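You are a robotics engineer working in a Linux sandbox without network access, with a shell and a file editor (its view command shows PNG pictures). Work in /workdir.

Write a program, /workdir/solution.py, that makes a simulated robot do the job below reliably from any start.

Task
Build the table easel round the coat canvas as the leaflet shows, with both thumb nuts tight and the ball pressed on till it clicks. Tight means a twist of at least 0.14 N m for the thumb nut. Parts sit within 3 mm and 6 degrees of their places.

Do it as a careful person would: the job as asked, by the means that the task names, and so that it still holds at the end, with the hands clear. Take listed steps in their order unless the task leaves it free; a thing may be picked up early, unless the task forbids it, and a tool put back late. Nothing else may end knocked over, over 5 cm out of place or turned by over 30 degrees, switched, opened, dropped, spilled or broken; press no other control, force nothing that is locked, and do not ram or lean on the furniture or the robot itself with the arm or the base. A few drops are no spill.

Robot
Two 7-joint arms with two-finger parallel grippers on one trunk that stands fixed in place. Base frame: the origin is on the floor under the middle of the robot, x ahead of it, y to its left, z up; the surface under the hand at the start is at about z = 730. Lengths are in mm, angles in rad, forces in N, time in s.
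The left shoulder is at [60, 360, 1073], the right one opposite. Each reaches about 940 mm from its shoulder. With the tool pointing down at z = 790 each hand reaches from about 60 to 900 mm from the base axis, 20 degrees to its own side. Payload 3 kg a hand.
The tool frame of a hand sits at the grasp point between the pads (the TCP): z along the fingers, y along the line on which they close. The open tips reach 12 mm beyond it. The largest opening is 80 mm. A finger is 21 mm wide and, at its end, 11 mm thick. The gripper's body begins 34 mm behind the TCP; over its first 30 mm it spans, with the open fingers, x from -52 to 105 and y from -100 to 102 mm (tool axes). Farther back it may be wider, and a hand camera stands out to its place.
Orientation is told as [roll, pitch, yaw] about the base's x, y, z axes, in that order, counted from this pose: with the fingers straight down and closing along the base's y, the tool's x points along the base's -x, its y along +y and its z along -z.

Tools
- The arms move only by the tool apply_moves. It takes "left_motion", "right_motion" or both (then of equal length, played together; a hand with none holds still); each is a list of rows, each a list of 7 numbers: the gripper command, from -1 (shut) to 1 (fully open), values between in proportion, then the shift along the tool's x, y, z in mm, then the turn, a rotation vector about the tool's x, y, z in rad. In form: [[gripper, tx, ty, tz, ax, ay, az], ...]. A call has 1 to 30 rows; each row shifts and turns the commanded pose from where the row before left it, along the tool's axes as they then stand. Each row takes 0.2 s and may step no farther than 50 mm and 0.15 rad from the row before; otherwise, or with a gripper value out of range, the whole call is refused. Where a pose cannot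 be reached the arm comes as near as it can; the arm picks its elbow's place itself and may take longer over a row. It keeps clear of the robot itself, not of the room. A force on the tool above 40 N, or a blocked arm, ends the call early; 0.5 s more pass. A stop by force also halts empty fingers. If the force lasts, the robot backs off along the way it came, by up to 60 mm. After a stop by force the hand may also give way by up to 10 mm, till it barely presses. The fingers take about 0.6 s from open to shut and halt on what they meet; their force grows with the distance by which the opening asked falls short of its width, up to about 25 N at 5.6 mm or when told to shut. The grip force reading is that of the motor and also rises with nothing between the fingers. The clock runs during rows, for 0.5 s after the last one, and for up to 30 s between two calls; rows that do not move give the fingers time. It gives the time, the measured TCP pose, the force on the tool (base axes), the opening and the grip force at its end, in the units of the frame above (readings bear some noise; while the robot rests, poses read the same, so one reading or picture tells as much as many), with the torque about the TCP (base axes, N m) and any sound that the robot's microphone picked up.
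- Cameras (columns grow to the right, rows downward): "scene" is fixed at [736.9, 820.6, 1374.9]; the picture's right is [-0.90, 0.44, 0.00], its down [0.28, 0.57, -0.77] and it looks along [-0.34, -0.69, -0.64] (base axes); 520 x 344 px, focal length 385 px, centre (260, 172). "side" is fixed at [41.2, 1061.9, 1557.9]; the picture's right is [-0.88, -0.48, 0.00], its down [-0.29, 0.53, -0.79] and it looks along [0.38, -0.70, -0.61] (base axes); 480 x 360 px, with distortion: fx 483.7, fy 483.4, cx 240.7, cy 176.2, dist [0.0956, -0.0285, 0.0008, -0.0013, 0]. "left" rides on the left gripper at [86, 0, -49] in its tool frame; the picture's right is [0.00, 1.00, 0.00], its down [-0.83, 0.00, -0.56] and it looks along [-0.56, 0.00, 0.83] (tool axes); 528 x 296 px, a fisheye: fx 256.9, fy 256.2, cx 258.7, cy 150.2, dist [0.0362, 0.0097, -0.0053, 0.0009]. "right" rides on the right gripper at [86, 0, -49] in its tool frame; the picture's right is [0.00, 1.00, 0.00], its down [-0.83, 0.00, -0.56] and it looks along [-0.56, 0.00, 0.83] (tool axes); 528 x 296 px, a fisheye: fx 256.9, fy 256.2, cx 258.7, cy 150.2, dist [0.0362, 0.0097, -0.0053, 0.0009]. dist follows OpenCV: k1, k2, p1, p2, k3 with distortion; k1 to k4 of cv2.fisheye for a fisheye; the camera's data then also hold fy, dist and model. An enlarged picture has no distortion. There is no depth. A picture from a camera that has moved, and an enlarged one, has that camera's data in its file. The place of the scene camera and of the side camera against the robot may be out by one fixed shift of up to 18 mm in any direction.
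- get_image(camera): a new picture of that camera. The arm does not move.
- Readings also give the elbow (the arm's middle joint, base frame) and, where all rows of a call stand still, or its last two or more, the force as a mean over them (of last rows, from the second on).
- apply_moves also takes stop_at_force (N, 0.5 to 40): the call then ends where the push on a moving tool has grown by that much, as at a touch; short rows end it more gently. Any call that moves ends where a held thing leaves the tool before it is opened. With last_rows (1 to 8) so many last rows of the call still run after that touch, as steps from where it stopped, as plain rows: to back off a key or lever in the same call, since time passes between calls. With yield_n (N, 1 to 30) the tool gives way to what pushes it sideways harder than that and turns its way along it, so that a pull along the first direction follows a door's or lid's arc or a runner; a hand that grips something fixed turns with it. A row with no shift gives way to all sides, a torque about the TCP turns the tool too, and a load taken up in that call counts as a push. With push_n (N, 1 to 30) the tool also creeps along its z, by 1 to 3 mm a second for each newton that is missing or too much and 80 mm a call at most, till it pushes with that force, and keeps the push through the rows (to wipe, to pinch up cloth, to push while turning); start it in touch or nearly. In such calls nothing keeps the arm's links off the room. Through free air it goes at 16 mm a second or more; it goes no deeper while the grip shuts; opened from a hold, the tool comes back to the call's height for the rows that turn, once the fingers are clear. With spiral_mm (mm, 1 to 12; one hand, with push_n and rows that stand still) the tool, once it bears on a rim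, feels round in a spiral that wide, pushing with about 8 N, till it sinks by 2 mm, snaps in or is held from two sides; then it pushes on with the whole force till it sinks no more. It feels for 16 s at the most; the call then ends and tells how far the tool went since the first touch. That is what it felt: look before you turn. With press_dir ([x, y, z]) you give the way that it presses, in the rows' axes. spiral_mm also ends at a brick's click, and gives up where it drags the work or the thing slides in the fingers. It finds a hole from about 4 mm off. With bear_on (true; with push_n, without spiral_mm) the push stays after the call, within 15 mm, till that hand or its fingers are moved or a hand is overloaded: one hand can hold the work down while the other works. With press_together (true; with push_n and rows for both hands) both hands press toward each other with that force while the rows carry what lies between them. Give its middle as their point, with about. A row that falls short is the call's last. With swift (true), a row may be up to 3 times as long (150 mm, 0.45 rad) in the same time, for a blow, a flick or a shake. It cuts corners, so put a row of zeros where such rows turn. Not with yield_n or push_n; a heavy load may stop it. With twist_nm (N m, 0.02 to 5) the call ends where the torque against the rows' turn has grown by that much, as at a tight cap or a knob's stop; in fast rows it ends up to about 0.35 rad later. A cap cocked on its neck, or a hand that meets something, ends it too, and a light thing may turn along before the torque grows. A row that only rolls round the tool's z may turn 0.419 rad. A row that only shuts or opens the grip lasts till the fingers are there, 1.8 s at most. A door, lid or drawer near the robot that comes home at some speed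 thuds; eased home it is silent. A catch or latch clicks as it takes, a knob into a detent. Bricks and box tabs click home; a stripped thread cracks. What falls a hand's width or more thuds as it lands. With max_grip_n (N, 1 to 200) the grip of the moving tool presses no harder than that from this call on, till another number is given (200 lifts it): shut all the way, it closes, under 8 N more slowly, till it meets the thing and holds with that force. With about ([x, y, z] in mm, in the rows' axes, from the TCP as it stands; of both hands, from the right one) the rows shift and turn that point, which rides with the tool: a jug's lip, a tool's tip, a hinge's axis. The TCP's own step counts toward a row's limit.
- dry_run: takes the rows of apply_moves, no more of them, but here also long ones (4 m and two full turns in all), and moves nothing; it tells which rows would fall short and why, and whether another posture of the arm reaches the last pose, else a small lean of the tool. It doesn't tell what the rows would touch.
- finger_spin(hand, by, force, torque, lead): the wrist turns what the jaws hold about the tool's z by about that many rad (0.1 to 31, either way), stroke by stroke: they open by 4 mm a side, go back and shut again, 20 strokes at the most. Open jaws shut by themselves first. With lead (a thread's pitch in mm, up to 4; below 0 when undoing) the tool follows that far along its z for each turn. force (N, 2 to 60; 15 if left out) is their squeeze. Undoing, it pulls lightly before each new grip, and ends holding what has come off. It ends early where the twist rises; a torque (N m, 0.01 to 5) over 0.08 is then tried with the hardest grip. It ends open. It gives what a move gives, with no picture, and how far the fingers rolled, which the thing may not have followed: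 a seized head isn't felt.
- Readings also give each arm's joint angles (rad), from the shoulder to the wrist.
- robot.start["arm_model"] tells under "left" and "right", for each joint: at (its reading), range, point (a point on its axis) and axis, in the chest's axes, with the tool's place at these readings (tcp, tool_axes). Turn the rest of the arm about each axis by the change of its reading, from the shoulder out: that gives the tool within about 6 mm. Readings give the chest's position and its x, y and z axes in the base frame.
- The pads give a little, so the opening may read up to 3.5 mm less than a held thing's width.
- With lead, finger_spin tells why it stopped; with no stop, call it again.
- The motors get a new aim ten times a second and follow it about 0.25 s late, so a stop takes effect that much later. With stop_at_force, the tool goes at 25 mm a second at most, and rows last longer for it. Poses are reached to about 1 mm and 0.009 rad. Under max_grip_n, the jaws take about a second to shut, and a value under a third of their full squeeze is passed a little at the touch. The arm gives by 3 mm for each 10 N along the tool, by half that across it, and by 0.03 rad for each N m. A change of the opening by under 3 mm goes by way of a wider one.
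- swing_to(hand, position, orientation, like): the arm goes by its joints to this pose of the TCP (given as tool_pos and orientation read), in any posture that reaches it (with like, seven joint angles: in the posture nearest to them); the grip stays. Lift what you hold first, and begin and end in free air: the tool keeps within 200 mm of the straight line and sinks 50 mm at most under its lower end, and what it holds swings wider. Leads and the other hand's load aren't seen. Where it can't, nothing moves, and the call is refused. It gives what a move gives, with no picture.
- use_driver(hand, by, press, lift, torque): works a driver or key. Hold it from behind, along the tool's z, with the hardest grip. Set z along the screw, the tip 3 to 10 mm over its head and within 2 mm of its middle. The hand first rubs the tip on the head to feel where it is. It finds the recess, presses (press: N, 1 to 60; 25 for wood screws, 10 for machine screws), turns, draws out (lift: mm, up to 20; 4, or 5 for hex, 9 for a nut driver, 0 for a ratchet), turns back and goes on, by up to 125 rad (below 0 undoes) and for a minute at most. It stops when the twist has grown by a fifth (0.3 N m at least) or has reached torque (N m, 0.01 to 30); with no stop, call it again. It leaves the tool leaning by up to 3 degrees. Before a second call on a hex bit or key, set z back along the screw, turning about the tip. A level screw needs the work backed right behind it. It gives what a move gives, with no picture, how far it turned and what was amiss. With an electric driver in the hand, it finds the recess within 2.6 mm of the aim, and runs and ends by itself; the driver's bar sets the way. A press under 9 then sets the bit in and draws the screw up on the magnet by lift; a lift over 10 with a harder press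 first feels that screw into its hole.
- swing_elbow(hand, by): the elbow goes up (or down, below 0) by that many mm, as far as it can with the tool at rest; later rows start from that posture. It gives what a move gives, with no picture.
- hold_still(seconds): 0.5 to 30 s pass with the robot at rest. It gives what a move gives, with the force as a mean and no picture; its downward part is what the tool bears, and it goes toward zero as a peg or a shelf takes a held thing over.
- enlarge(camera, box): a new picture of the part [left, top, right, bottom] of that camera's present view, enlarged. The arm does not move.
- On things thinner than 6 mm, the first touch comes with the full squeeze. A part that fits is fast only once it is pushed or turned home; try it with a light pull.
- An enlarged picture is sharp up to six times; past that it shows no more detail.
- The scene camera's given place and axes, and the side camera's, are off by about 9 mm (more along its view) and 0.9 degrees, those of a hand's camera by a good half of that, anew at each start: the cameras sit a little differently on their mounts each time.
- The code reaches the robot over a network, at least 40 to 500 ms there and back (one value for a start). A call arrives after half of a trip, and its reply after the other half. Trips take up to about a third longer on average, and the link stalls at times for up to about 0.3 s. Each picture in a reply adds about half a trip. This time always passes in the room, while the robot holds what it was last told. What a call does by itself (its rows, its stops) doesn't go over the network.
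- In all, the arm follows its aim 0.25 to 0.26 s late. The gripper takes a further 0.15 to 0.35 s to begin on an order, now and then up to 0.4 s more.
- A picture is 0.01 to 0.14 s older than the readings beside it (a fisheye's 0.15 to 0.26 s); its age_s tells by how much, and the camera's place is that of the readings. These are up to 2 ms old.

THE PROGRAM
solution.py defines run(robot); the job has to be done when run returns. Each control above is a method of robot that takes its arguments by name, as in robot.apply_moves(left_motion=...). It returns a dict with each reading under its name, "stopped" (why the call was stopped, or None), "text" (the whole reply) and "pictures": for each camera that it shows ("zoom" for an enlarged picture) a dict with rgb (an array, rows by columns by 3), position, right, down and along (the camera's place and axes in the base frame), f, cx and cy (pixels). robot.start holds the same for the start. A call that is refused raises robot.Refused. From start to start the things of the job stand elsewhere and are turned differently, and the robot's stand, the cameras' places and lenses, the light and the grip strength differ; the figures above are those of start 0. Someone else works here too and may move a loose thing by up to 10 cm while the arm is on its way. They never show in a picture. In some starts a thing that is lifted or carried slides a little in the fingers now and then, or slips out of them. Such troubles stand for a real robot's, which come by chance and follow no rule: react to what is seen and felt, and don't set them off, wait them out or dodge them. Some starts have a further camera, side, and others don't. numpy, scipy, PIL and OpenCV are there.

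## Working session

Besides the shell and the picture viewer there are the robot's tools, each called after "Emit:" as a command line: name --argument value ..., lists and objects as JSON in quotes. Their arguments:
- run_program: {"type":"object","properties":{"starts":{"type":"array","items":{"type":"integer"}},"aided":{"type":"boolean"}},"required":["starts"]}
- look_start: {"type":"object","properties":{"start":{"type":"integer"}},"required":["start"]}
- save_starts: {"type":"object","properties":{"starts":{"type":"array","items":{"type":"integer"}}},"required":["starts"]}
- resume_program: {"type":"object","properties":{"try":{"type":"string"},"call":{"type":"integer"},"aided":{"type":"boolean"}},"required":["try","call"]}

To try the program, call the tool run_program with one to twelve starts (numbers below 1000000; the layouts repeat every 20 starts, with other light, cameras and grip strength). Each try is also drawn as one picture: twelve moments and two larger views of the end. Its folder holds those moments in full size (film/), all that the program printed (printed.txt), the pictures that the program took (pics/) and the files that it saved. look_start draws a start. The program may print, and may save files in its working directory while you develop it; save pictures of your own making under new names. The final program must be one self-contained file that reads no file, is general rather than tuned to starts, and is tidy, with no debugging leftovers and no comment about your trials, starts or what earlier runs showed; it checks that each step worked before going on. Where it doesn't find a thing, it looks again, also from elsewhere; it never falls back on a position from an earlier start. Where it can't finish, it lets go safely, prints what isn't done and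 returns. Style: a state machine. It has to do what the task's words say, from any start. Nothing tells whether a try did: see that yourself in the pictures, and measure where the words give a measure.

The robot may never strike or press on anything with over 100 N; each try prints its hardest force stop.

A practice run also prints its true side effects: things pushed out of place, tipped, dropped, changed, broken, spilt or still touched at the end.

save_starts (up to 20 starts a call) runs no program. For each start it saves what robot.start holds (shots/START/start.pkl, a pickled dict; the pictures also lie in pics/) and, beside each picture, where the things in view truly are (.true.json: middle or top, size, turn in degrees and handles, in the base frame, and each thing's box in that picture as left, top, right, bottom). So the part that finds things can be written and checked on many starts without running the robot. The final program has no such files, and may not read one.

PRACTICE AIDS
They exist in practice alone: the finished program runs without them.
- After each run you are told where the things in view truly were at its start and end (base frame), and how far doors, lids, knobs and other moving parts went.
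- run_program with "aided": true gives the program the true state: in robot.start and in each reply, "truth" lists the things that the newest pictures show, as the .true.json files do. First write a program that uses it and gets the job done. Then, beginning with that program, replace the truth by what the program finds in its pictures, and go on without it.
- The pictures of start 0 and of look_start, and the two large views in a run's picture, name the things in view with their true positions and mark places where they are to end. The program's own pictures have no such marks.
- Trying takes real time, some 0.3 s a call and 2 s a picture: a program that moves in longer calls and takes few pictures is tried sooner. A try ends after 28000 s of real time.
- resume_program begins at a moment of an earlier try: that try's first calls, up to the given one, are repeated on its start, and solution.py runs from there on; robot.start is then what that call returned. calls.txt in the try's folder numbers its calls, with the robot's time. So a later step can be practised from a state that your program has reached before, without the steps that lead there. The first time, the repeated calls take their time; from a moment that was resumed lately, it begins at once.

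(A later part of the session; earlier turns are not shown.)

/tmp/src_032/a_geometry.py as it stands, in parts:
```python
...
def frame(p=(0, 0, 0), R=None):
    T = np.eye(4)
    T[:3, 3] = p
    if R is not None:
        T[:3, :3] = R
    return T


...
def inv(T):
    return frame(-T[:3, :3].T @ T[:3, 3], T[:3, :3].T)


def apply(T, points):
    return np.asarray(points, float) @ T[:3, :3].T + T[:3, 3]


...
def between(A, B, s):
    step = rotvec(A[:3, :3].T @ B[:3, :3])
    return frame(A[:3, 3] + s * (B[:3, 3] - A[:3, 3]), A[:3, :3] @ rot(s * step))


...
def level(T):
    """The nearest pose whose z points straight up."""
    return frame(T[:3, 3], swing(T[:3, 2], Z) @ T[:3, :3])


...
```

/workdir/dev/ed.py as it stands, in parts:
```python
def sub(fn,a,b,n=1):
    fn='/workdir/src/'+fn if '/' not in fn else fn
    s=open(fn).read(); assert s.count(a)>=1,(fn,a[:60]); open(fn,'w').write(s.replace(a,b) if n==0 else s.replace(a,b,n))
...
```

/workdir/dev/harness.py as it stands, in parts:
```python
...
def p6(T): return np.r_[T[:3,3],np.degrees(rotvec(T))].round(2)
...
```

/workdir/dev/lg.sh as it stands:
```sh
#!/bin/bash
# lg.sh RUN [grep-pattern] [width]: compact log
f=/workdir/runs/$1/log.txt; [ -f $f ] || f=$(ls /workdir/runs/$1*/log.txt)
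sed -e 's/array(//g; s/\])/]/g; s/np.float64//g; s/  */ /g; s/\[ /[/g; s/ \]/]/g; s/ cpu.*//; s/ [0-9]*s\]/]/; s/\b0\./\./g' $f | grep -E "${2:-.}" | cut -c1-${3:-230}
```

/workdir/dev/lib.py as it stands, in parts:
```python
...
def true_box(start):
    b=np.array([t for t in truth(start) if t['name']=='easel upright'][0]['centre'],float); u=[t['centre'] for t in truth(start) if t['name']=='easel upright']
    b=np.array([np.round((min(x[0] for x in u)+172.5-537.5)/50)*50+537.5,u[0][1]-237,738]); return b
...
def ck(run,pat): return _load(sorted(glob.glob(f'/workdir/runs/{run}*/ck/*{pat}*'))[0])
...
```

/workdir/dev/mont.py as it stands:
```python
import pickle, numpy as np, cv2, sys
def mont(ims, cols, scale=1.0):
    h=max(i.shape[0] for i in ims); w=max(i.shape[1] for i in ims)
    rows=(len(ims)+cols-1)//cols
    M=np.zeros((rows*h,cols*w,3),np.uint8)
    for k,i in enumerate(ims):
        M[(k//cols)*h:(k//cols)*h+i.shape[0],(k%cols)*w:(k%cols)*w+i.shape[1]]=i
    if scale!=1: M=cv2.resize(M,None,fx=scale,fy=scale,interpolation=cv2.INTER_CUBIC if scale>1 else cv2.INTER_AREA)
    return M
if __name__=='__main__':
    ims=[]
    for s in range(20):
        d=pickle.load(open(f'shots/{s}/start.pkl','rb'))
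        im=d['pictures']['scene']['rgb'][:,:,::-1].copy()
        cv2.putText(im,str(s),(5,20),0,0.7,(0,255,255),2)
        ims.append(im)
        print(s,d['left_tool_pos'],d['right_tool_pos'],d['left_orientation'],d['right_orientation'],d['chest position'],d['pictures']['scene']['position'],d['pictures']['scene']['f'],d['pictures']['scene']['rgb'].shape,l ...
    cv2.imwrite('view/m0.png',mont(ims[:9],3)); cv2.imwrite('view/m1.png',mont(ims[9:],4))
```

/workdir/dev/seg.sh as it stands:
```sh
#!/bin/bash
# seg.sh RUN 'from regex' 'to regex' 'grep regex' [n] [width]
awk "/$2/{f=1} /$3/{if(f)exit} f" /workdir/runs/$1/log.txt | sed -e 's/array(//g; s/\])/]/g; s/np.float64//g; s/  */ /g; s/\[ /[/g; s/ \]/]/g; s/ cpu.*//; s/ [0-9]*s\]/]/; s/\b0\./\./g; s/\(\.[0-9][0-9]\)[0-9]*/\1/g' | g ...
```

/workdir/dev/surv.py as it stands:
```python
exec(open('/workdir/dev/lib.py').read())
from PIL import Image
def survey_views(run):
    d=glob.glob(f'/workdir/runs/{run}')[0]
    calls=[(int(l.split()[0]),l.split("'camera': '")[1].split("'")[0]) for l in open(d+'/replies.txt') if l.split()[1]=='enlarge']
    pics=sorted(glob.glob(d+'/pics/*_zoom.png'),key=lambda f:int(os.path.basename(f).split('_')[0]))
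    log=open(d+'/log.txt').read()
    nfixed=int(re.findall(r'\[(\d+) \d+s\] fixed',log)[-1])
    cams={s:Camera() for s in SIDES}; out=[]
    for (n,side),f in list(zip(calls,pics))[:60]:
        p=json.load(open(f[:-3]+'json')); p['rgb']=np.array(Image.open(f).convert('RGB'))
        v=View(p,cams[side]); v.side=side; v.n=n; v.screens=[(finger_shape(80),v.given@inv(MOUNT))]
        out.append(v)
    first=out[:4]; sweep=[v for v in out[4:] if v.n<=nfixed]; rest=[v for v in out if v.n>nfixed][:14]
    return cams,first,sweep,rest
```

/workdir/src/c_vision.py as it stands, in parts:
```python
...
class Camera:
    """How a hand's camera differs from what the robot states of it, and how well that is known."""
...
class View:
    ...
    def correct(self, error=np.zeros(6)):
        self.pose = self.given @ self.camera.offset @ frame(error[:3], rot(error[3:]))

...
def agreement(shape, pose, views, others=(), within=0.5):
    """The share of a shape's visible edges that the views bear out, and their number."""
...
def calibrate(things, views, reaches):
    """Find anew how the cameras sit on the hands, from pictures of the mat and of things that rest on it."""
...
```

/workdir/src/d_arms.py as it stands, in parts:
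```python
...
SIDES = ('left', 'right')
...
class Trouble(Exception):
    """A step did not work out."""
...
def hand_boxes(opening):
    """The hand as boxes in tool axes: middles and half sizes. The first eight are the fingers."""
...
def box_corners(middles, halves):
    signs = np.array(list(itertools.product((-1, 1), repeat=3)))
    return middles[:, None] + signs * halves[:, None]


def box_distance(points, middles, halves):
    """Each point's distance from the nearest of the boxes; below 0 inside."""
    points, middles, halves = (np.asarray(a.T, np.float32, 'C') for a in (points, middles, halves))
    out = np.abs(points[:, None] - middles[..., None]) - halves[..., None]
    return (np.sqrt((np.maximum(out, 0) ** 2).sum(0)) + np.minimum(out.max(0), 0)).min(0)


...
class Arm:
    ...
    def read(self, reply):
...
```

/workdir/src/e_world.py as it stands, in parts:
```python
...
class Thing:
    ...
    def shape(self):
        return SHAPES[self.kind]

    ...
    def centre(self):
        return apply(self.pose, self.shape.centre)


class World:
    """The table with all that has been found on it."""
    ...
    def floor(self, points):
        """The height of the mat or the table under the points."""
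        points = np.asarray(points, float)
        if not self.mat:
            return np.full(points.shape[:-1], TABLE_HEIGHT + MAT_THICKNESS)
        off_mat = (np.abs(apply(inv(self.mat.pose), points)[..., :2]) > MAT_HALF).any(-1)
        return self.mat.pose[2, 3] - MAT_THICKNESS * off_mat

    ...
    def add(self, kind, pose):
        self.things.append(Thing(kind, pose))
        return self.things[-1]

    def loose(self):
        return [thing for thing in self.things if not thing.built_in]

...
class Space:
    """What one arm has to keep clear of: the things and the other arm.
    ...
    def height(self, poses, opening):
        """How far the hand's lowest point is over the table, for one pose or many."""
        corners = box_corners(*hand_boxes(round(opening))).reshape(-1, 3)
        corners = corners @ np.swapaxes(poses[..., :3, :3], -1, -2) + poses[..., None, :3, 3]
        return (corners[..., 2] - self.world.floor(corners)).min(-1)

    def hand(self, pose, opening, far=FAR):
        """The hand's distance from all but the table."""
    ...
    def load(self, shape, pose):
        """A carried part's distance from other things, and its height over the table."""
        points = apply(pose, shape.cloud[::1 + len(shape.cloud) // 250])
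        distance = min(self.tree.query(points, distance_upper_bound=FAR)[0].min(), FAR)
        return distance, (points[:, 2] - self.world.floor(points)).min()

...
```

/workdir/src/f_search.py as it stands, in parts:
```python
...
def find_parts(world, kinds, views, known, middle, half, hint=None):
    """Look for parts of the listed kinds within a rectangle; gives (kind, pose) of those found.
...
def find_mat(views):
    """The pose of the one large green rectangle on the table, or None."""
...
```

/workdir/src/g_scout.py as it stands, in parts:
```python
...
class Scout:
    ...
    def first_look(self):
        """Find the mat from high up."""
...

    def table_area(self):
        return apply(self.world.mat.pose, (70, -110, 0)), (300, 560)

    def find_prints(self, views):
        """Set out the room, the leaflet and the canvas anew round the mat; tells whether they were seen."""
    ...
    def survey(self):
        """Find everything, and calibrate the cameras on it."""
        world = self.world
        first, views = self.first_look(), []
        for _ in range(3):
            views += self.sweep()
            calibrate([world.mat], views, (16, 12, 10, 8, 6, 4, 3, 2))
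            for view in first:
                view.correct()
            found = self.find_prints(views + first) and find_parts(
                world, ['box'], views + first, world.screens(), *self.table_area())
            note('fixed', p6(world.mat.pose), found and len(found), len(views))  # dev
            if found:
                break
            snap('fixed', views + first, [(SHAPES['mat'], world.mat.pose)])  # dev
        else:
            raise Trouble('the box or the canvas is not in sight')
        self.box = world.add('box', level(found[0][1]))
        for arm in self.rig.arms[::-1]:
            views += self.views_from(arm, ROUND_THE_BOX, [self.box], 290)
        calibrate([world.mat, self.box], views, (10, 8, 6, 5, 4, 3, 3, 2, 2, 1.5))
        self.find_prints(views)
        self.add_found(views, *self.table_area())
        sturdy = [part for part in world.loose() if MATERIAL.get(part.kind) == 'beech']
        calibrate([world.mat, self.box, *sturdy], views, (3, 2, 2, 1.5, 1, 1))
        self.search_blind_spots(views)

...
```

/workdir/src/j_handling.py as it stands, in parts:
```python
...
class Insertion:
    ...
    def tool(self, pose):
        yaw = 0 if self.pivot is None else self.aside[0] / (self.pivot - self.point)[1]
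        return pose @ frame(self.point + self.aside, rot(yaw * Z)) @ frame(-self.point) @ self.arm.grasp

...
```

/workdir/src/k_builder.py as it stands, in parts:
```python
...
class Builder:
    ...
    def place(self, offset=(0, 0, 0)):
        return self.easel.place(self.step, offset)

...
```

```bash
cd /workdir; cat > /tmp/t1.py <<'EOF'
exec(open('/workdir/dev/surv.py').read())
def note(*a): pass
runs=[os.path.basename(r) for r in sorted(glob.glob('/workdir/runs/*')) if os.path.exists(r+'/log.txt') and 'fixed' in open(r+'/log.txt').read()[:400] and os.path.exists(r+'/pics')][::-1]
def share(things,views): 
    r=[agreement(t.shape,t.pose,views,[(b.shape,b.pose) for b in things[1:] if b is not t],w)[0] for t,w in zip(things,(1.5,0.7))]
    return np.round(r,2)
for run in runs[int(sys.argv[1])::2]:
    cams,first,sweep,rest=survey_views(run)
    sweep=sweep[:12]
    ps=[find_mat([v for v in sweep if v.side==s]) for s in SIDES]
    w=World(); mat=w.mat=w.add('mat',between(*ps,0.5))
    for s,p in zip(SIDES,ps):
        v=[v for v in sweep if v.side==s][0]
        cams[s].offset=frame((mat.pose-p)[:3,3]@v.given[:3,:3])
    for v in sweep+rest: v.correct()
    calibrate([mat],sweep,(16, 12, 10, 8, 6, 4, 3, 2))
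    s1=[share([mat],[v for v in sweep if v.side==s])[0] for s in SIDES]; m1=p6(mat.pose)
    for v in first+rest: v.correct()
    b=true_box(int(run.split('start')[1]))-(47.5,0,0)
    found=find_parts(w,['box'],sweep+first,[],apply(mat.pose,(70,-110,0)),(300,560))
    box=w.add('box',level(found[0][1]))
    calibrate([mat,box],sweep+rest,(10, 8, 6, 5, 4, 3, 3, 2, 2, 1.5))
    s2=[share([mat,box],[v for v in sweep+rest if v.side==s]) for s in SIDES]
    print(run[4:],(m1[:3]-b).round(),np.round(s1,2),(p6(mat.pose)[:3]-b).round(1),*s2,*[p6(c.offset).round(1) for c in cams.values()],flush=True)
EOF
(OPENBLAS_NUM_THREADS=1 python3 /tmp/t1.py 0 > /tmp/o0 &  OPENBLAS_NUM_THREADS=1 python3 /tmp/t1.py 1 > /tmp/o1; wait); cat /tmp/o0 /tmp/o1 | sed 's/array//g; s/  */ /g; s/\b0\./\./g; s/start//'
```

```text
75 [-2. 3. -1.] [.71 .7 ] [-.6 -.6 . ] [.68 .88] [.68 .88] [-5.2 2. 10.3 -.7 .2 -.1] [-.2 -1. -9.1 .6 .3 .1]
72 [ 1. 3. -3.] [.79 .76] [-.9 -. -1.1] [.81 .89] [.78 .87] [ . -4.7 -4. .3 . .1] [-4.5 -2.6 -.2 .4 .1 .3]
69 [-2. -4. -.] [.77 .75] [-. -.7 .1] [.79 .89] [.77 .87] [ .7 .6 11.8 -. -.1 -.4] [ 8.1 -.6 -9.9 .1 .2 .5]
64 [ . 4. -8.] [.77 .76] [-.4 .2 -.7] [.79 .88] [.77 .87] [ 1.6 2. -19.5 .1 -. .1] [-6.6 .2 5.8 .1 .3 -.3]
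62 [-3. -. -2.] [.79 .78] [-.5 -. -.3] [.81 .89] [.8 .9] [-.2 2.2 -1.7 .4 .1 .1] [2.7 .2 1.3 . .3 . ]
60 [ . -. -6.] [.78 .76] [-.5 -.3 -.4] [.8 .9] [.78 .9 ] [ 1.3 1. -1.1 .3 -.3 .6] [ .8 -2.2 -8.4 . -. .2]
57 [-1. 2. -7.] [.79 .78] [-.5 -.8 -.1] [.8 .89] [.81 .89] [-2.9 1. -7.8 -.1 .1 -. ] [ .9 .2 -3.8 .1 .1 . ]
49 [ 3. -4. -5.] [.76 .74] [-.8 -.2 -.2] [.79 .88] [.77 .86] [ 5.6 -6.3 -8.6 -.6 -.3 -.3] [ 3.3 .9 -3.8 -.4 -. -.2]
47 [-4. . 2.] [.77 .77] [-.2 -.7 -.1] [.79 .88] [.78 .88] [-1.4 -. 7.6 .2 -.1 .9] [ .8 -.2 1.5 .4 . -.4]
44 [-8. -. 6.] [.78 .77] [-.1 -.4 -.5] [.8 .89] [.78 .87] [6.2 2.6 8.8 . .2 .1] [-3. .6 10.7 -.4 -.7 -.4]
40 [ 2. 3. -6.] [.77 .75] [-.5 -.4 -.1] [.78 .87] [.77 .88] [-3.4 .8 -9.3 .3 . -.4] [-1.3 -3.2 -3.5 -.4 -. -.4]
35 [-3. 3. -5.] [.7 .71] [-. -.2 -.2] [.68 .87] [.7 .89] [-2. 5.1 -5.5 -.1 . -.1] [-2.3 .3 1.2 -.1 . -.1]
33 [-8. 1. 3.] [.79 .77] [-.5 -. -.3] [.81 .89] [.79 .89] [ .3 -.9 2.3 -.2 .3 .9] [-.2 5.5 11.5 -.3 .7 .2]
31 [. 1. 2.] [.78 .75] [-.8 -.5 -.2] [.81 .89] [.78 .88] [ .8 -5.6 -4.2 -.2 -.4 -.2] [-1.4 -2.6 8.6 -.2 -.2 .6]
25 [-. . -7.] [.79 .77] [-.1 -.5 -.4] [.81 .88] [.78 .87] [ 1.6 4.3 -4.5 .4 .2 .2] [-1.6 -1.2 -6.9 . -.7 .2]
21 [-4. -1. -5.] [.8 .78] [-.5 -.6 -.3] [.82 .9 ] [.8 .86] [ .3 1.7 8.9 .6 -.2 . ] [ 3.8 5.8 -13.8 .1 .5 -.2]
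18 [ 2. 7. -.] [.75 .67] [-.4 -.1 .3] [.75 .9 ] [.69 .89] [-7.7 -1.5 4.2 -.4 -.4 .5] [-3.8 -6.4 -6. -.1 .3 . ]
16 [ 3. -1. -10.] [.78 .77] [-.6 -.6 .4] [.8 .9] [.8 .89] [ -.4 1.6 -10.1 -.7 -.2 -.4] [ 3. -2.6 -12.6 .1 .3 -.2]
13 [-3. -1. -.] [.79 .77] [-.7 -.4 -.3] [.81 .89] [.79 .89] [ 4.4 2.1 5.8 -.2 -.1 -.5] [-.2 -4.3 -3.5 -.4 .3 .5]
1 [-5. -. -3.] [.8 .79] [-. -.9 -.8] [.81 .89] [.81 .9 ] [-.5 2.9 6. .3 -. .2] [ 1.4 3.6 -4.3 -. -.2 -.5]
74 [-3. 2. -1.] [.78 .77] [-.4 -.5 -.6] [.8 .88] [.79 .89] [-1.7 -.6 7.7 -.3 -.1 -.4] [-1.1 1.7 -4.1 . . -.6]
70 [-3. 3. -4.] [.79 .77] [-. -.3 -.3] [.81 .89] [.79 .88] [-4.8 4.9 4.9 -.3 . -. ] [-.5 -1. -8.8 . -.3 -.2]
65 [-3. 1. -5.] [.8 .78] [-.7 -.4 . ] [.82 .9 ] [.79 .88] [ 1.8 2.1 -6.1 -.3 -.2 -.2] [-3.1 1.6 1.3 .2 .1 .6]
63 [-3. 1. 3.] [.8 .76] [-.8 . -.6] [.82 .89] [.78 .88] [ . -5.5 6. .4 -.1 -.1] [ .1 2. 2.5 -.8 .3 -.2]
61 [-7. -1. -4.] [.78 .78] [-.1 -.7 -.7] [.8 .89] [.81 .89] [ 1.2 4.8 -.8 -.2 .3 -.2] [ 1. 4.4 3. -.1 .2 .4]
59 [-3. -1. .] [.78 .76] [-. -.2 .1] [.81 .89] [.78 .88] [ 1.6 -4.6 5.8 -.6 .1 -. ] [ 2.1 4.2 -2. .1 -.1 -.1]
56 [-4. -. -3.] [.79 .77] [ .1 -.7 -.4] [.81 .9 ] [.8 .89] [ 3.2 1.1 -.8 .4 .1 .4] [-1.7 2.4 .1 -.3 -.3 -.1]
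48 [-2. 4. -4.] [.77 .79] [-.6 -.7 -.6] [.79 .86] [.81 .9 ] [-4.8 3.4 2.8 -.4 .2 .3] [-2.1 -1.2 -7.3 .4 -.1 .5]
46 [-3. 3. -1.] [.79 .76] [-. -.7 -.3] [.81 .89] [.77 .87] [-6.4 3.4 -.1 -.4 . .3] [ .7 -2.2 3.4 .1 -.2 -.2]
42 [ -5. -1. -10.] [.79 .77] [-.5 -.2 -.1] [.81 .89] [.78 .87] [ 3. 8.6 1.1 -. .2 . ] [ .8 4.7 -13.4 -.2 .4 .1]
38 [-2. 2. -2.] [.73 .67] [-.3 -.1 . ] [.73 .89] [.68 .89] [-4.8 -.6 -1.8 .4 .2 .5] [ 5. 1. -1. -.3 .1 -.2]
34 [-6. 5. 7.] [.79 .76] [-.3 -.6 .1] [.81 .89] [.79 .87] [-5.1 -1.8 7.8 .2 .2 -. ] [-4.6 -1. 12.4 -.6 -.4 -.1]
32 [-3. -. -1.] [.78 .77] [-.9 -.1 -.9] [.8 .86] [.79 .87] [ .5 1. -.2 -.3 .5 .5] [ 1.7 -2.2 2.4 -.3 .1 .8]
30 [-3. 4. -4.] [.78 .77] [ .1 -.4 -.3] [.81 .89] [.79 .9 ] [ -2.7 3.2 -10.3 . -.2 -.2] [-2.9 -.6 7.6 -.4 .2 -. ]
23 [ 2. -1. -7.] [.8 .78] [-.1 -.6 -.2] [.81 .9 ] [.8 .89] [ 7.3 1.8 -.2 -.2 .2 .4] [ -5.7 -2.9 -13.2 -.4 .3 .1]
19 [ 1. -2. -6.] [.78 .76] [-.9 -.1 -.3] [.8 .87] [.78 .85] [ 1.8 -1.4 -7.6 .3 -.4 -. ] [ 5. -1.1 -3.3 .3 -.9 -.1]
17 [-. 3. -5.] [.8 .76] [-.7 -.3 -.2] [.81 .9 ] [.77 .86] [-3.2 1.3 2.8 .2 .1 -.2] [ -.6 -2. -10.6 -.4 -.1 .2]
14 [ 1. -3. -3.] [.77 .76] [-1. -.9 .2] [.79 .87] [.79 .89] [ 5.5 2.4 -4.2 -.4 -.3 .1] [ 1.6 -6.7 -1.2 -.1 -.1 -.1]
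11 [-. 1. 1.] [.77 .76] [-.5 -.4 .1] [.79 .87] [.8 .89] [-.3 -1.9 4.6 .1 -.1 -.2] [ .5 -1.8 -2.6 .2 -.5 .2]
```

```bash
cd /workdir; python3 - <<'EOF'
exec(open('/workdir/dev/ed.py').read())
sub('g_scout','''    def table_area(self):''','''    def by_camera(self, views):
        return [[view for view in views if view.camera is arm.camera] for arm in self.rig.arms]

    def line_up_cameras(self, views):
        """A first guess of how the cameras sit: each is shifted till both show the mat in one place."""
        poses = [find_mat(own) if own else None for own in self.by_camera(views)]
        if all(pose is not None for pose in poses):
            mat = self.world.mat.pose = between(*poses, 0.5)
            for own, pose in zip(self.by_camera(views), poses):
                own[0].camera.offset = own[0].camera.offset @ frame((mat - pose)[:3, 3] @ own[0].pose[:3, :3])
                for view in own:
                    view.correct()

    def table_area(self):''')
sub('g_scout','''        world = self.world
        first, views = self.first_look(), []
        for _ in range(3):
            views += self.sweep()
''','''        world = self.world
        for arm in self.rig.arms:
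            arm.camera = Camera()
        first, views = self.first_look(), []
        for _ in range(3):
            views += self.sweep()
            self.line_up_cameras(views)
''')
sub('g_scout','''        self.find_prints(views)
        self.add_found''','''        shares = [agreement(self.box.shape, self.box.pose, own, within=0.7)[0] for own in self.by_camera(views)]
        note('calibrated', tuple(shares))  # dev
        if min(shares) < 0.75 - 0.04 * self.sweeps:
            raise Trouble('the two cameras do not agree about the box')
        self.find_prints(views)
        self.add_found''')
EOF
cat dev/ed.py; dev/seg.sh 037_start64 'canvas INSERT' 'clamp FIND' '.' 60 200
```

```text
def sub(fn,a,b,n=1):
    fn='/workdir/src/'+fn if '/' not in fn else fn
    s=open(fn).read(); assert s.count(a)>=1,(fn,a[:60]); open(fn,'w').write(s.replace(a,b) if n==0 else s.replace(a,b,n))
def cut(fn,a,b,new):
    """replace from the start of a up to (not including) b; b=None: to the end"""
    fn='/workdir/src/'+fn if '/' not in fn else fn
    s=open(fn).read(); i=s.index(a); j=len(s) if b is None else s.index(b,i+1); open(fn,'w').write(s[:i]+new+s[j:])
[748] == canvas INSERT
[752] entered 0 ((-.07), [-.33, .02, .]) 1.03
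[753] bound ((-.20), [-.29, -.1 , .]) aside [-.23 .01 .] F [1.09 -.3 .87] M [.03 -.06 -.02]
[753] clicked False
[753] == canvas CONFIRM
[757] box [.3 -.31 .08 . . -.05] .87 1003
[757] easel [688.23 80.62 737.92 . . -.04] [[-.04, -.04, .02], [-.08, -.05, -.03], [-.04, -.04, -.01]]
[757] locate [-.48 5.75 11.35 -.44 -.61 .55] .8 282
[757] confirm [-.48 5.75 11.35 -.44 -.61 .55] slid [-9.76 1.76 -9.1 .43 .31 -.78]
[757] TROUBLE the canvas did not go in
[757] == canvas RECOVER
[758] == canvas CARRY
[758] route hand_over 1.51 z [.94 -.01 -.35] x [.35 -.01 .94] 28.0 0
[758] == canvas HAND_OVER
[775] in hand [9.17 -1.17 8.85 .11 -.77 -.14] .81
[775] == canvas CARRY
[775] route direct 1.21 z [-.14 .33 -.93] x [-.06 -.94 -.33] 26 0
[779] == canvas ALIGN
[794] in hand [.92 -.87 .78 -.16 .06 .63] .77
[795] box [.13 -1.11 .01 -. -. -.81] .23 1235
[795] TROUBLE the box is no longer where it was
[795] == canvas RECOVER
[807] == canvas CARRY
[807] route direct 2.41 z [-.13 .34 -.93] x [-.09 -.94 -.33] 26 0
[812] == canvas ALIGN
[827] in hand [-.18 -.26 .57 -.35 -.05 .21] .79
[828] box [.57 .73 -.03 . . -.16] .83 1291
[828] easel [647.7 70.66 737.91 . -. -2.28] [[-.28, -.09, -.16], [-.04, -.01, -.02], [-.04, .1 , -.01], [-.17, .02, .], [-.15, -.01, -.01]]
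[828] joint [.05 -. -.48 -.16 -.22 .03] supports [[.99, -.04, -.22, -.04, -1.68, .01]]
[828] shares 
[828] == canvas INSERT
[832] entered 0 ((.70), [.72, -.44, .]) 1.68
[833] bound ((-.10), [.94, -.37, .]) aside [.5 -.31 .] F [.61 -.48 .09] M [.08 .04 .04]
[833] clicked False
[833] == canvas CONFIRM
[837] box [.64 -.39 .02 . -. -.01] .8 1026
[837] easel [647.75 70.58 737.91 . -. -2.3] [[-.15, .01, .03], [-.28, -.09, -.08], [-.15, .02, -.03]]
[837] locate [.28 .67 -.37 .14 .08 -.14] .75 239
[837] confirm [.28 .67 -.37 .14 .08 -.14] slid [-.22 -.03 .21 -.09 -.15 .23]
[838] released [.1 -.1 -.2] 26.3
[839] == canvas VERIFY
[843] box [.52 -.31 .03 . -. .] .84 1042
[843] easel [647.99 70.49 737.91 . -. -2.27] [[-.08, . , -.02], [-.14, -.08, -.07], [-.1 , -. , -.02]]
[843] locate [.21 -.08 -.26 -.02 .09 -.03] .76 281
[843] == canvas NEXT_STEPTraceback (most recent call last):
  File "<stdin>", line 2, in <module>
  File "<string>", line 3, in sub
FileNotFoundError: [Errno 2] No such file or directory: '/workdir/src/g_scout'
```

```bash
cd /workdir; for r in 75 69 70 65 61; do echo "--- $r"; dev/lg.sh 037_start$r 'TROUBLE|REFUSED|world' 220; done; grep -n -i "force" runs/037_start75/replies.txt | grep -i "stopp" | grep -v "stop_at_force" | cut -c1-600 | head
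```

```text
--- 75
[144] world [689.27 129.5 738.02 -. . .1] [737.65 129.81 738.54 -. . .12] ['drawer'] [[-5.07, 1.91, 10.36, -.75, .17, -.09], [-.15, -1.02, -9.16, .61, .25, .15]]
[359] TROUBLE the fingers met something on their way
[501] TROUBLE the ledge has caught on the second upright
[526] TROUBLE the ledge has caught on the second upright
[1158] REFUSED swing_to it found no way there; nothing moved
[1160] REFUSED swing_to it found no way there; nothing moved
[1162] REFUSED swing_to it found no way there; nothing moved
[1234] REFUSED swing_to it found no way there; nothing moved
[1236] REFUSED swing_to it found no way there; nothing moved
[1238] REFUSED swing_to it found no way there; nothing moved
--- 69
[82] world [489.82 -20.59 738.26 -. . .13] [538. -20.04 738.51 -. -. .08] [] [[.78, .78, 11.94, .01, -.1 , -.38], [7.94, -.53, -9.9 , .14, .19, .49]]
[272] TROUBLE the fingers met something on their way
[341] TROUBLE the ledge is no longer where it was
[1047] REFUSED swing_to it found no way there; nothing moved
[1048] REFUSED swing_to it found no way there; nothing moved
[1049] REFUSED swing_to it found no way there; nothing moved
[1051] REFUSED swing_to it found no way there; nothing moved
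[1053] REFUSED swing_to it found no way there; nothing moved
[1054] REFUSED swing_to it found no way there; nothing moved
[1056] REFUSED swing_to it found no way there; nothing moved
--- 70
[111] world [639.86 79.76 737.8 -. . .11] [687.99 80.23 738.07 . -. .08] [] [[-4.78, 4.87, 5. , -.34, .01, .01], [-.48, -1.03, -8.8 , . , -.33, -.15]]
[942] TROUBLE the ball cannot be gripped where it lies
[1127] REFUSED swing_to it found no way there; nothing moved
[1129] REFUSED swing_to it found no way there; nothing moved
[1130] REFUSED swing_to it found no way there; nothing moved
[1132] REFUSED swing_to it found no way there; nothing moved
--- 65
[82] world [539.17 179.68 738.01 -. . .08] [587.37 180.16 738.22 . -. .06] [] [[1.66, 2.06, -6.02, -.3 , -.2 , -.16], [-3.02, 1.45, 1.43, .16, .14, .58]]
[248] TROUBLE the peg is no longer where it was
[524] REFUSED swing_to it found no way there; nothing moved
[526] REFUSED swing_to it found no way there; nothing moved
[527] REFUSED swing_to it found no way there; nothing moved
[529] REFUSED swing_to it found no way there; nothing moved
[529] TROUBLE swing_to was refused: it found no way there; nothing moved
[1167] REFUSED swing_to it found no way there; nothing moved
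[1169] REFUSED swing_to it found no way there; nothing moved
[1171] REFUSED swing_to it found no way there; nothing moved
--- 61
[83] world [689.71 -20.68 737.45 -. . .19] [737.81 -20.07 737.71 . -. .13] [] [[1.23, 4.85, -.83, -.15, .27, -.2], [.96, 4.45, 2.91, -.07, .19, .45]]
[148] REFUSED swing_to it found no way there; nothing moved
[150] REFUSED swing_to it found no way there; nothing moved
[152] REFUSED swing_to it found no way there; nothing moved
[340] TROUBLE the ledge is no longer where it was
748:748 apply_moves {'left_motion': '16 rows', 'twist_nm': 0.09} clock: 1574.4 | left_tool_pos: [788.7, 79.7, 951.4] | left_orientation: [-0.126, -0.213, -1.056] | left_ft_force: [0.2, -0.6, 0.9] | left_moment: [-0.04, 0.03, -0.01] | left_opening: 22.3 | left_grip_force: 10.4 | left_joint angles: [0.054, 0.892, 0.429, 1.122, -0.106, 1.101, -0.703] | right_tool_pos: [340.3, -449.6, 1149.9] | right_orientation: [-0.003, 0.001, 0.002] | right_ft_force: [-0.4, -0.7, 0.1] | right_moment: [-0.01, 0.02, -0.03] | right_opening: 33.1 | right_grip_force: 0.1 | right_joint angles: [-0.291, -0.862, -0.012
752:752 apply_moves {'left_motion': '27 rows', 'twist_nm': 0.21} clock: 1588.3 | left_tool_pos: [788.4, 79.4, 950.8] | left_orientation: [0.042, -0.143, 0.258] | left_ft_force: [0.7, -0.3, -0.1] | left_moment: [-0.01, 0.05, 0.11] | left_opening: 21.7 | left_grip_force: 26.0 | left_joint angles: [0.379, 0.833, 0.023, 1.145, -0.155, 1.08, 0.721] | right_tool_pos: [340.2, -449.7, 1149.9] | right_orientation: [-0.003, 0.0, 0.002] | right_ft_force: [-0.6, 0.4, -0.8] | right_moment: [0.0, -0.01, -0.01] | right_opening: 33.1 | right_grip_force: 0.1 | right_joint angles: [-0.29, -0.862, -0.012, 2.606,
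882:882 apply_moves {'left_motion': '20 rows', 'twist_nm': 0.09} clock: 1925.9 | left_tool_pos: [788.9, 180.0, 950.9] | left_orientation: [0.098, -0.042, 0.785] | left_ft_force: [0.3, -0.1, 0.6] | left_moment: [0.03, 0.04, 0.02] | left_opening: 22.1 | left_grip_force: 10.4 | left_joint angles: [0.265, 0.827, -0.003, 1.117, -0.087, 1.262, 1.079] | right_tool_pos: [340.6, -449.3, 1149.7] | right_orientation: [0.0, -0.002, 0.002] | right_ft_force: [-0.3, 0.2, 0.4] | right_moment: [-0.03, -0.01, 0.0] | right_opening: 33.1 | right_grip_force: 0.2 | right_joint angles: [-0.286, -0.862, -0.017, 2.606
886:886 apply_moves {'left_motion': '27 rows', 'twist_nm': 0.21} clock: 1938.5 | left_tool_pos: [789.2, 179.6, 950.3] | left_orientation: [0.065, -0.014, 0.453] | left_ft_force: [0.6, 0.3, 0.0] | left_moment: [-0.02, -0.04, 0.0] | left_opening: 22.1 | left_grip_force: 25.9 | left_joint angles: [0.22, 0.799, 0.056, 1.175, -0.106, 1.203, 0.752] | right_tool_pos: [340.6, -449.4, 1149.6] | right_orientation: [0.0, -0.002, 0.002] | right_ft_force: [0.2, 0.0, 0.3] | right_moment: [-0.01, 0.0, 0.01] | right_opening: 33.1 | right_grip_force: 0.1 | right_joint angles: [-0.286, -0.862, -0.017, 2.606, -0
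```

```bash
cd /workdir; sed -i "s#fn='/workdir/src/'+fn if '/' not in fn else fn#fn='/workdir/src/'+fn.replace('.py','')+'.py' if '/' not in fn else fn#" dev/ed.py; python3 - <<'EOF'
exec(open('/workdir/dev/ed.py').read())
sub('g_scout','''    def table_area(self):''','''    def by_camera(self, views):
        return [[view for view in views if view.camera is arm.camera] for arm in self.rig.arms]

    def line_up_cameras(self, views):
        """A first guess of how the cameras sit: each is shifted till both show the mat in one place."""
        poses = [find_mat(own) if own else None for own in self.by_camera(views)]
        if all(pose is not None for pose in poses):
            mat = self.world.mat.pose = between(*poses, 0.5)
            for own, pose in zip(self.by_camera(views), poses):
                own[0].camera.offset = own[0].camera.offset @ frame((mat - pose)[:3, 3] @ own[0].pose[:3, :3])
                for view in own:
                    view.correct()

    def table_area(self):''')
sub('g_scout','''        world = self.world
        first, views = self.first_look(), []
        for _ in range(3):
            views += self.sweep()
''','''        world = self.world
        for arm in self.rig.arms:
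            arm.camera = Camera()
        first, views = self.first_look(), []
        for _ in range(3):
            views += self.sweep()
            self.line_up_cameras(views)
''')
sub('g_scout','''        self.find_prints(views)
        self.add_found''','''        shares = [agreement(self.box.shape, self.box.pose, own, within=0.7)[0] for own in self.by_camera(views)]
        note('calibrated', tuple(shares))  # dev
        if min(shares) < 0.75 - 0.04 * self.sweeps:
            raise Trouble('the two cameras do not agree about the box')
        self.find_prints(views)
        self.add_found''')
EOF
dev/lg.sh 037_start75 '.' 200 | awk -F'[][]' '$2>=335 && $2<=372'; echo; dev/lg.sh 037_start75 '.' 200 | awk -F'[][]' '$2>=478 && $2<=560' | grep -v -E "shares|easel \[|box \["; grep -i "stopped\|40 N" runs/037_start75/replies.txt | grep -v "stop_at_force\|twist_nm" | cut -c1-300 | head -5; cat runs/037_start75/printed.txt
```

```text
[336] closed 38.1 39 [. .75 -.15 .08 -.18 .09] [-.8 .2 -.4]
[337] == left_peg CARRY
[337] route stopover 1.94 z [-.09 . -1.] x [1. -. -.09] 55 0
[337] == left_peg PUT_DOWN
[343] put [.41 -.4 -.26 -.12 .02 -.09]
[344] released [-.4 -.8 -.3] 54.9
[345] == left_peg FIND
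[351] lay flat peg .31 .29 (.93, .93)
[351] part [590.78 -94.92 744.51 -70.14 -66.84 -64.76] plan direct left 1.62 1.91 grip [10.94 . 39. -. -120. -.] z [.01 -.5 -.87] 28.7
[351] == left_peg PICK
[358] last look [-.1 -.04 -.02 .48 -.04 -.] .85 60
[359] TROUBLE the fingers met something on their way
[359] == left_peg RECOVER

[480] == ledge ALIGN
[491] in hand [-1.25 .59 2.89 .7 3.1 -.25] .77
[492] joint [.03 . -.11 .1 .11 .09] supports [[.19, -.21, -.12, . , -.05, .39], [-.07, -.14, -.03, .14, .09, .82]]
[492] == ledge INSERT
[496] dip -.16 ((93.89959096625685), [-.15, -.73, .]) aside [. . .] load [-.6 .1 -.1 .01 .02 .02] sag [.3 .22 . .14 -.01 -.05]
[497] entered 0 ((92.38617082716101), [-.14, -.53, .]) -.46
[500] dip 2.88 ((95.3451944455566), [.49, .19, .]) aside [. . .] load [.6 .6 1. -.09 -.02 .] sag [.36 .18 -.12 -.03 -.05 -.12]
[501] entered 0 ((94.983602933167), [.26, -.55, .]) 7.38
[501] TROUBLE the ledge has caught on the second upright
[501] == ledge RECOVER
[504] in hand [.5 -.01 -.13 .14 -.81 .03] .84
[505] == ledge CARRY
[505] route direct 2.83 z [-.12 -.04 -.99] x [-.01 1. -.04] 61 0
[505] == ledge ALIGN
[516] in hand [-.3 .21 .19 .2 .38 -.17] .79
[517] joint [.04 .03 -.02 -.01 .02 .1] supports [[.07, -.22, -.1 , -.05, -.04, .53], [-.04, -.12, -.02, .1 , .15, .84]]
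[517] == ledge INSERT
[521] dip -.52 ((94.06630610642965), [.16, .5 , .]) aside [. . .] load [1.4 -.7 -.5 -.01 .02 -.02] sag [-.36 -.16 .15 -.01 .18 .01]
[522] entered 0 ((92.86414560373255), [.23, .4 , .]) -.13
[525] dip 2.36 ((95.17355257290443), [. , 1.33, .]) aside [. . .] load [-1.3 .4 .5 -.07 -.1 .01] sag [-.45 . .36 .07 -.06 -.03]
[526] entered 0 ((95.17246185679156), [-.26, .41, .]) 7.05
[526] TROUBLE the ledge has caught on the second upright
[526] == ledge RECOVER
[529] in hand [.36 -.1 -.43 .08 -.63 .06] .83
[530] == ledge CARRY
[530] route direct 3.87 z [-.12 -.04 -.99] x [-. 1. -.04] 61 0
[530] == ledge ALIGN
[541] in hand [-.58 -.18 .16 .17 .42 -.16] .79
[542] joint [.03 .05 -.04 -.04 .11 .07] supports [[.09, -.21, -.12, -.02, -.06, .4], [.1 , -.12, -.04, .08, .12, .94]]
[542] == ledge INSERT
[546] dip 1.8 ((95.19224289390638), [.23, -.75, .]) aside [. . .] load [.7 -.5 1.1 .04 -.02 .03] sag [.22 -.43 .54 -.09 .04 -.09]
[547] entered 0 ((92.54976319202775), [.27, .65, .]) 1.0
[550] dip 4.01 ((95.37343101284418), [-.04, -.36, .]) aside [. . .] load [-.4 -.4 1.3 -.13 -.06 -.03] sag [.25 -.01 .11 -.02 -.11 -.06]
[553] dip .82 ((93.73779291939005), [-.19, .19, .]) aside [-.44 .41 .] load [-.7 1. 1.5 . -.01 -.03] sag [-.07 .04 .25 -.08 .11 .02]
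[554] entered 1 ((92.16280232077105), [-.41, 1.11, .]) .31
[555] fed ((53.2313425583435), [-.64, .3 , .]) aside [-.22 .2 .] F [.16 .4 -.38] M [.04 -.01 .03]
[555] clicked False
[555] == ledge CONFIRM
[559] locate [-.1 .13 52.92 -.58 -.21 -.41] .83 682
[559] confirm [-.1 .13 52.92 -.58 -.21 -.41] slid [.55 .25 .02 -.5 -.57 .05]
[560] released [-.7 .1 .4] 61.3
360 apply_moves {'left_motion': '8 rows'} clock: 772.2 | left_tool_pos: [588.8, -16.4, 826.9] | left_orientation: [-0.002, -0.522, -1.54] | left_ft_force: [-0.1, 1.2, 0.9] | left_moment: [0.02, 0.03, 0.0] | left_opening: 28.1 | left_grip_force: 0.0 | left_joint angles: [0.374, 0.607, 0.234, 1.963, 0
361 swing_to {'hand': 'left', 'position': [595.2977990450322, 65.6513234165141, 994.0145936740489], 'orientation': [-0.2912551954334922, -0.22095652088647366, -0.8685042480292634], 'like': [0.31331099112391736, 0.24462630783337494, 0.11731203070561659, 1.985766647053026, 0.4288597526761761, 0.888466
362 swing_to {'hand': 'left', 'position': [541.2148446524948, 229.34328954328726, 1138.0157543378455], 'orientation': [0.0, 0.1200000000000001, 0.0], 'like': [0.2526219822478347, -0.11774738433325012, 0.0006240614112331649, 2.008533294106052, 0.03071950535235221, 1.3669338268361735, 0.24509157940949
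363 hold_still {'seconds': 0.6} clock: 778.2 | left_tool_pos: [541.2, 229.0, 1137.9] | left_orientation: [-0.002, 0.122, -0.002] | left_ft_force: [-0.3, 0.4, -0.6] | left_mean force: [-0.08, 0.18, 0.14] | left_moment: [0.01, 0.0, -0.03] | left_opening: 28.1 | left_grip_force: 0.1 | left_joint angles
366 swing_to {'hand': 'left', 'position': [756.4590182280834, 232.4574818888249, 1138.015710391544], 'orientation': [0.0, 0.1200000000000001, 0.0], 'like': [0.17345233964343318, 0.6752166463107917, 0.001659774686738689, 0.8860913154993009, 0.020036965997272935, 1.6982714623950534, 0.1760570748192242
PICK: the fingers met something on their way
INSERT: the ledge has caught on the second upright
INSERT: the ledge has caught on the second upright
The easel is built.
```

```bash
cd /workdir; sed -n '358,360p' runs/037_start75/replies.txt | sed 's/| right_[^|]*//g; s/| left_joint[^|]*//' | cut -c1-700; echo; grep -o "^[0-9]* [a-z_]* .*stopped[^|]*" runs/037_start75/replies.txt | sed 's/clock.*stopped/ ... stopped/' | grep -v "stop_at\|twist" | cut -c1-300 | head; echo; dev/lg.sh 037_start75 '.' 200 | awk -F'[][]' '$2>=300 && $2<=336'| tail -12;  dev/lg.sh 037_start75 '.' 200 | awk -F'[][]' '$2>=360 && $2<=420' | grep -v -E "shares|easel \[|box \[" | head -30; ls runs/037_start75/snap | head -20 | tr '\n' ' '
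```

```text
358 enlarge {'camera': 'left', 'box': [208, 98, 326, 216]} 4.30 times; it has an f, cx and cy of its own
359 apply_moves {'left_motion': '10 rows', 'stop_at_force': 5} clock: 769.7 | left_tool_pos: [589.1, -45.9, 775.2] | left_orientation: [-0.004, -0.52, -1.54] | left_ft_force: [-0.1, -0.5, 1.6] | left_moment: [0.03, 0.07, 0.0] | left_opening: 28.1 | left_grip_force: 0.0 | left joints allow a turn about the tool's z of: [3.142, -4.014] | stops so far: 1, the hardest at 40 N | stopped in row 10 (left hand): the force on the tool passed its limit at 40 N (the readings are from after the stop); the commanded pose is now the measured one
360 apply_moves {'left_motion': '8 rows'} clock: 772.2 | left_tool_pos: [588.8, -16.4, 826.9] | left_orientation: [-0.002, -0.522, -1.54] | left_ft_force: [-0.1, 1.2, 0.9] | left_moment: [0.02, 0.03, 0.0] | left_opening: 28.1 | left_grip_force: 0.0 | left joints allow a turn about the tool's z of: [3.142, -4.014] | stops so far: 1, the hardest at 40 N


[311] released [-1.5 -.3 -.4] 22.7
[312] == right_peg VERIFY
[316] box [-.11 .16 -.22 . -. .04] .83 863
[316] easel [737.89 130.11 738.46 . . .23] [[-.04, .07, -.01], [.02, .06, .04], [-.03, .11, -.01]]
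[316] locate [.04 .01 -.21 -.57 -1.59 .01] .94 166
[316] == right_peg NEXT_STEP
[316] == left_peg FIND
[327] lay flat peg 8.96 -1.34 (.77, .92)
[327] part [737.29 -214.02 742.31 107.3 -46.48 90.36] plan stopover right 2.11 4.05 grip [-11.87 . 19.5 -77.6 54.34 -54.34] z [-.04 .17 -.98] 55
[327] == left_peg PICK
[333] last look [.08 .12 .23 .11 -.01 -.02] .92 78
[336] closed 38.1 39 [. .75 -.15 .08 -.18 .09] [-.8 .2 -.4]
[387] hole .04 [.17 -.98 -.04]
[387] == left_peg FIND
[393] lay flat peg .06 .11 (.92, .92)
[393] part [591.05 -95.08 744.42 -68.03 -69.89 -67.5] plan direct left 1.57 4.14 grip [-10.94 . 25. . 120. .] z [.02 -.5 -.87] 28.7
[393] == left_peg PICK
[400] last look [.5 -.73 .07 -.79 .01 .] .78 74
[403] closed 11.6 12.7 [-.74 -.31 .8 -.02 -.09 -.16] [-.3 .2 -.1]
[404] == left_peg CARRY
[404] route direct 2.3 z [.37 -.23 -.9] x [.93 .12 .35] 22.7 2
[410] == left_peg ALIGN
0035_fixed.jpg 0035_fixed.pkl 0157_pick.jpg 0157_pick.pkl 0182_pick.jpg 0182_pick.pkl 0206_ALIGN.jpg 0206_ALIGN.pkl 0214_CONFIRM.jpg 0214_CONFIRM.pkl 0220_VERIFY.jpg 0220_VERIFY.pkl 0235_pick.jpg 0235_pick.pkl 0257_ALIGN.jpg 0257_ALIGN.pkl 0265_CONFIRM.jpg 0265_CONFIRM.pkl 0271_VERIFY.jpg 0271_VERIFY.pkl 
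```

```bash
cd /workdir; dev/lg.sh 037_start69 '.' 200 | awk -F'[][]' '$2>=255 && $2<=300' | grep -v -E "shares|easel \[|box \[" | head -24;  sed -n '271,273p' runs/037_start69/replies.txt | sed 's/| [a-z]*_joint[^|]*//g' | cut -c1-800
```

```text
[256] locate [.07 .04 -.32 .39 -1.56 .15] .87 170
[256] == right_peg NEXT_STEP
[256] == left_peg FIND
[267] lay flat peg 1.11 -.41 (.93, .94)
[267] part [411.84 -345.47 744.31 47.75 -80.38 46.93] plan direct right 1.81 2.17 grip [-11.24 . 39. . 130. .] z [.14 .66 -.74] 28.7
[267] == left_peg PICK
[271] last look [-.13 .14 -.07 -.04 -.1 -.] .85 72
[272] TROUBLE the fingers met something on their way
[272] == left_peg RECOVER
[273] == left_peg FIND
[280] lay flat peg .65 -.19 (.93, .93)
[280] part [411.63 -345.5 744.43 45. -82.37 49.3] plan direct right 1.59 2.21 grip [10.94 . 39. -. -120. -.] z [.05 .55 -.84] 28.7
[280] == left_peg PICK
[284] last look [-.05 .09 .01 .67 -.09 -.] .91 60
[287] closed 11.9 12.7 [.51 -.29 .1 .06 -.02 .08] [.7 .5 .]
[288] == left_peg CARRY
[288] route direct .59 z [.38 -.44 -.81] x [-.92 -.24 -.3] 22.7 0
[292] == left_peg ALIGN
271 enlarge {'camera': 'right', 'box': [189, 82, 299, 192]} 4.60 times; it has an f, cx and cy of its own
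272 apply_moves {'right_motion': '10 rows', 'stop_at_force': 5} clock: 504.2 | left_tool_pos: [340.4, 449.9, 1150.1] | left_orientation: [-0.002, -0.002, 0.0] | left_ft_force: [0.3, 0.7, -0.1] | left_moment: [-0.01, -0.01, 0.02] | left_opening: 22.5 | left_grip_force: 0.2 | right_tool_pos: [393.3, -394.7, 771.0] | right_orientation: [-0.33, 0.667, -2.286] | right_ft_force: [0.0, -0.9, 2.3] | right_moment: [-0.17, -0.04, 0.07] | right_opening: 28.7 | right_grip_force: 0.0 | right joints allow a turn about the tool's z of: [1.396, -4.189] | stopped in row 10 (right hand): the force on the tool changed by as much as was asked; the commanded pose now lies on the row's line, as far along as the tool got
273 apply_moves {'right_motion': '8 rows'} clock: 506.5 | left_tool_pos: [340.6, 450.0, 1150.0] | left_orientation: [-0.003, -0.002, 0.0] | left_ft_force: [0.4, 0.0, 0.0] | left_moment: [0.03, 0.02, -0.01] | left_opening: 22.5 | left_grip_force: 0.1 | right_tool_pos: [383.6, -433.4, 815.2] | right_orientation: [-0.337, 0.669, -2.291] | right_ft_force: [1.2, 1.0, -0.5] | right_moment: [0.0, 0.05, 0.03] | right_opening: 28.7 | right_grip_force: 0.0 | right joints allow a turn about the tool's z of: [1.222, -4.363]
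```

```bash
cd /workdir; cat > /tmp/t2.py <<'EOF'
exec(open('/workdir/dev/lib.py').read())
for run,pat in (('037_start69','0272*RECOVER'),('037_start75','0359*RECOVER'),('037_start75','0387*FIND')):
    b=ck(run,pat); arm=b.arm; sp=Space(b.world,arm,[b.part])
    print(run,arm.side,p6(arm.pose),'goal',p6(b.option.tool))
    for T in (arm.pose,b.option.tool@frame(-12*Z),b.option.tool):
        c=apply(T,box_corners(*hand_boxes(29)).reshape(-1,3)); h=c[:,2]-b.world.floor(c)
        k=h[64:].argmin()+64
        print('  height',sp.height(T,29),'body',h[k],c[k],apply(inv(T),c[k]),'hand',sp.hand(T,29),[(t.kind,round(float(box_distance(apply(inv(T)@t.pose,t.shape.cloud),*hand_boxes(29)).min()),1)) for t in b.world.things if t.kind not in('mat','room') and box_distance(apply(inv(T)@t.pose,t.shape.cloud),*hand_boxes(29)).min()<30])
    print([(t.kind,t.centre.round()) for t in b.world.loose()])
EOF
OPENBLAS_NUM_THREADS=1 python3 /tmp/t2.py | sed 's/array//g; s/  */ /g'; ls runs/037_start69; ls runs/037_start69/pics | sed -n '1,3p'; python3 -c "
import json,glob
for f in ('side','scene'):
  for t in json.load(open('/workdir/shots/9/pics/000_%s.true.json'%f))['things']: print(t['name'],t['centre'],t.get('size'))
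  break
" 2>&1 | head -30
```

```text
037_start69 right [ 393.3 -394.7 771. -127.17 -67.08 -35.33] goal [ 395.38 -380.95 755.16 -127.04 -66.65 -35.43]
 height 18.453364771364477 body 20.249425308235345 [ 458.34 -483.77 750.51] [-32. 102. -34.] hand 5.978039 [('pot', 6.0), ('peg', 18.2)]
 height 11.393487759997925 body 12.662020008655304 [ 458.41 -478.02 742.92] [-32. 102. -34.] hand 4.738415 [('pot', 4.7), ('peg', 11.6)]
 height 2.515580842175382 body 3.7841130908327614 [ 460.09 -470.12 734.04] [-32. 102. -34.] hand 4.738415 [('pot', 4.7), ('peg', 8.2)]
[('canvas', ([ 621., -296., 813.])), ('ledge', ([372., 63., 746.])), ('drawer', ([ 355., -203., 749.])), ('rail', ([614., 306., 747.])), ('mast', ([625., 216., 755.])), ('clamp', ([ 701., -294., 738.])), ('pot', ([ 422., -495., 745.])), ('brush', ([ 543., -245., 751.])), ('nut', ([ 357., -102., 745.])), ('peg', ([ 402., -362., 744.])), ('ball', ([370., -13., 750.])), ('nut', ([428., -50., 745.]))]
037_start75 left [589.1 -45.9 775.2 108.79 112.07 -29.15] goal [589.64 -55.94 755.45 108.62 111.84 -29.1 ]
 height 21.459546418448667 body 32.32889967424626 [599.94 63.48 770.34] [ 97. 14. -50.] hand 30.005636 [('peg', 19.3)]
 height 12.185152902010259 body 22.630217921516078 [572.28 58.6 760.65] [ 97. -14. -50.] hand 20.027 [('peg', 11.8), ('ball', 20.0)]
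 height 1.7927636480857245 body 12.237828667591543 [572.45 52.61 750.25] [ 97. -14. -50.] hand 8.280528 [('peg', 8.2), ('ball', 8.3)]
[('canvas', ([ 821., -146., 813.])), ('ledge', ([686., 353., 746.])), ('rail', ([778., 456., 747.])), ('clamp', ([798., -2., 750.])), ('mast', ([825., 366., 755.])), ('pot', ([ 636., -233., 749.])), ('brush', ([743., -94., 752.])), ('nut', ([ 559., -278., 738.])), ('peg', ([590., -75., 745.])), ('ball', ([689., -15., 750.])), ('nut', ([ 525., -192., 746.]))]
037_start75 left [ 339.9 450.3 1150. -0.27 -179.77 0.36] goal [589.64 -55.94 755.45 108.62 111.84 -29.1 ]
 height 407.8344521958552 body 453.4477196291034 [ 372.34 552.34 1183.46] [-32. 102. -34.] hand 40.0 []
 height 12.185152902010259 body 22.630217921516078 [572.28 58.6 760.65] [ 97. -14. -50.] hand -3.0138884 [('drawer', -3.0), ('peg', 11.7), ('ball', 19.2)]
 height 1.7927636480857245 body 12.237828667591543 [572.45 52.61 750.25] [ 97. -14. -50.] hand -4.2814436 [('drawer', -4.3), ('peg', 7.8), ('ball', 7.4)]
[('canvas', ([ 821., -146., 813.])), ('ledge', ([686., 353., 746.])), ('drawer', ([544., 2., 749.])), ('rail', ([778., 456., 746.])), ('clamp', ([799., -1., 750.])), ('mast', ([825., 366., 755.])), ('pot', ([ 636., -232., 749.])), ('brush', ([742., -95., 753.])), ('peg', ([590., -76., 745.])), ('ball', ([689., -14., 751.])), ('nut', ([ 559., -277., 738.])), ('nut', ([ 525., -191., 746.]))]
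calls.txt
ck
film
film.png
log.txt
pics
printed.txt
replies.txt
snap
solution.py
000_left.json
000_left.png
000_right.json
easel upright [365.0, 217.0, 753.0] [14.0, 14.0, 166.0]
brass peg [402.0, -362.0, 744.0] [13.0, 13.0, 39.0]
easel upright [417.0, 217.0, 753.0] [14.0, 14.0, 166.0]
brass peg [458.0, -258.0, 744.0] [13.0, 13.0, 39.0]
easel ledge [371.0, 64.0, 746.0] [144.0, 51.0, 17.0]
head rail [614.0, 306.0, 747.0] [130.0, 26.0, 18.0]
easel mast [625.0, 216.0, 755.0] [18.0, 10.0, 98.0]
coat canvas [620.0, -295.0, 813.0] [100.0, 16.0, 150.0]
canvas clamp [700.0, -292.0, 738.0] [44.0, 48.0, 22.0]
pencil drawer [354.0, -203.0, 749.0] [56.0, 134.0, 22.0]
blue water pot [422.0, -494.0, 745.0] [35.0, 34.0, 30.0]
short red brush [543.0, -245.0, 751.0] [10.0, 10.0, 120.0]
thumb nut [357.0, -102.0, 745.0] [23.0, 23.0, 14.0]
thumb nut [428.0, -50.0, 745.0] [23.0, 23.0, 14.0]
ball finial [370.0, -13.0, 750.0] [24.0, 24.0, 24.0]
easel leaflet [818.0, -7.0, 863.0] [420.0, 193.0, 265.0]
```

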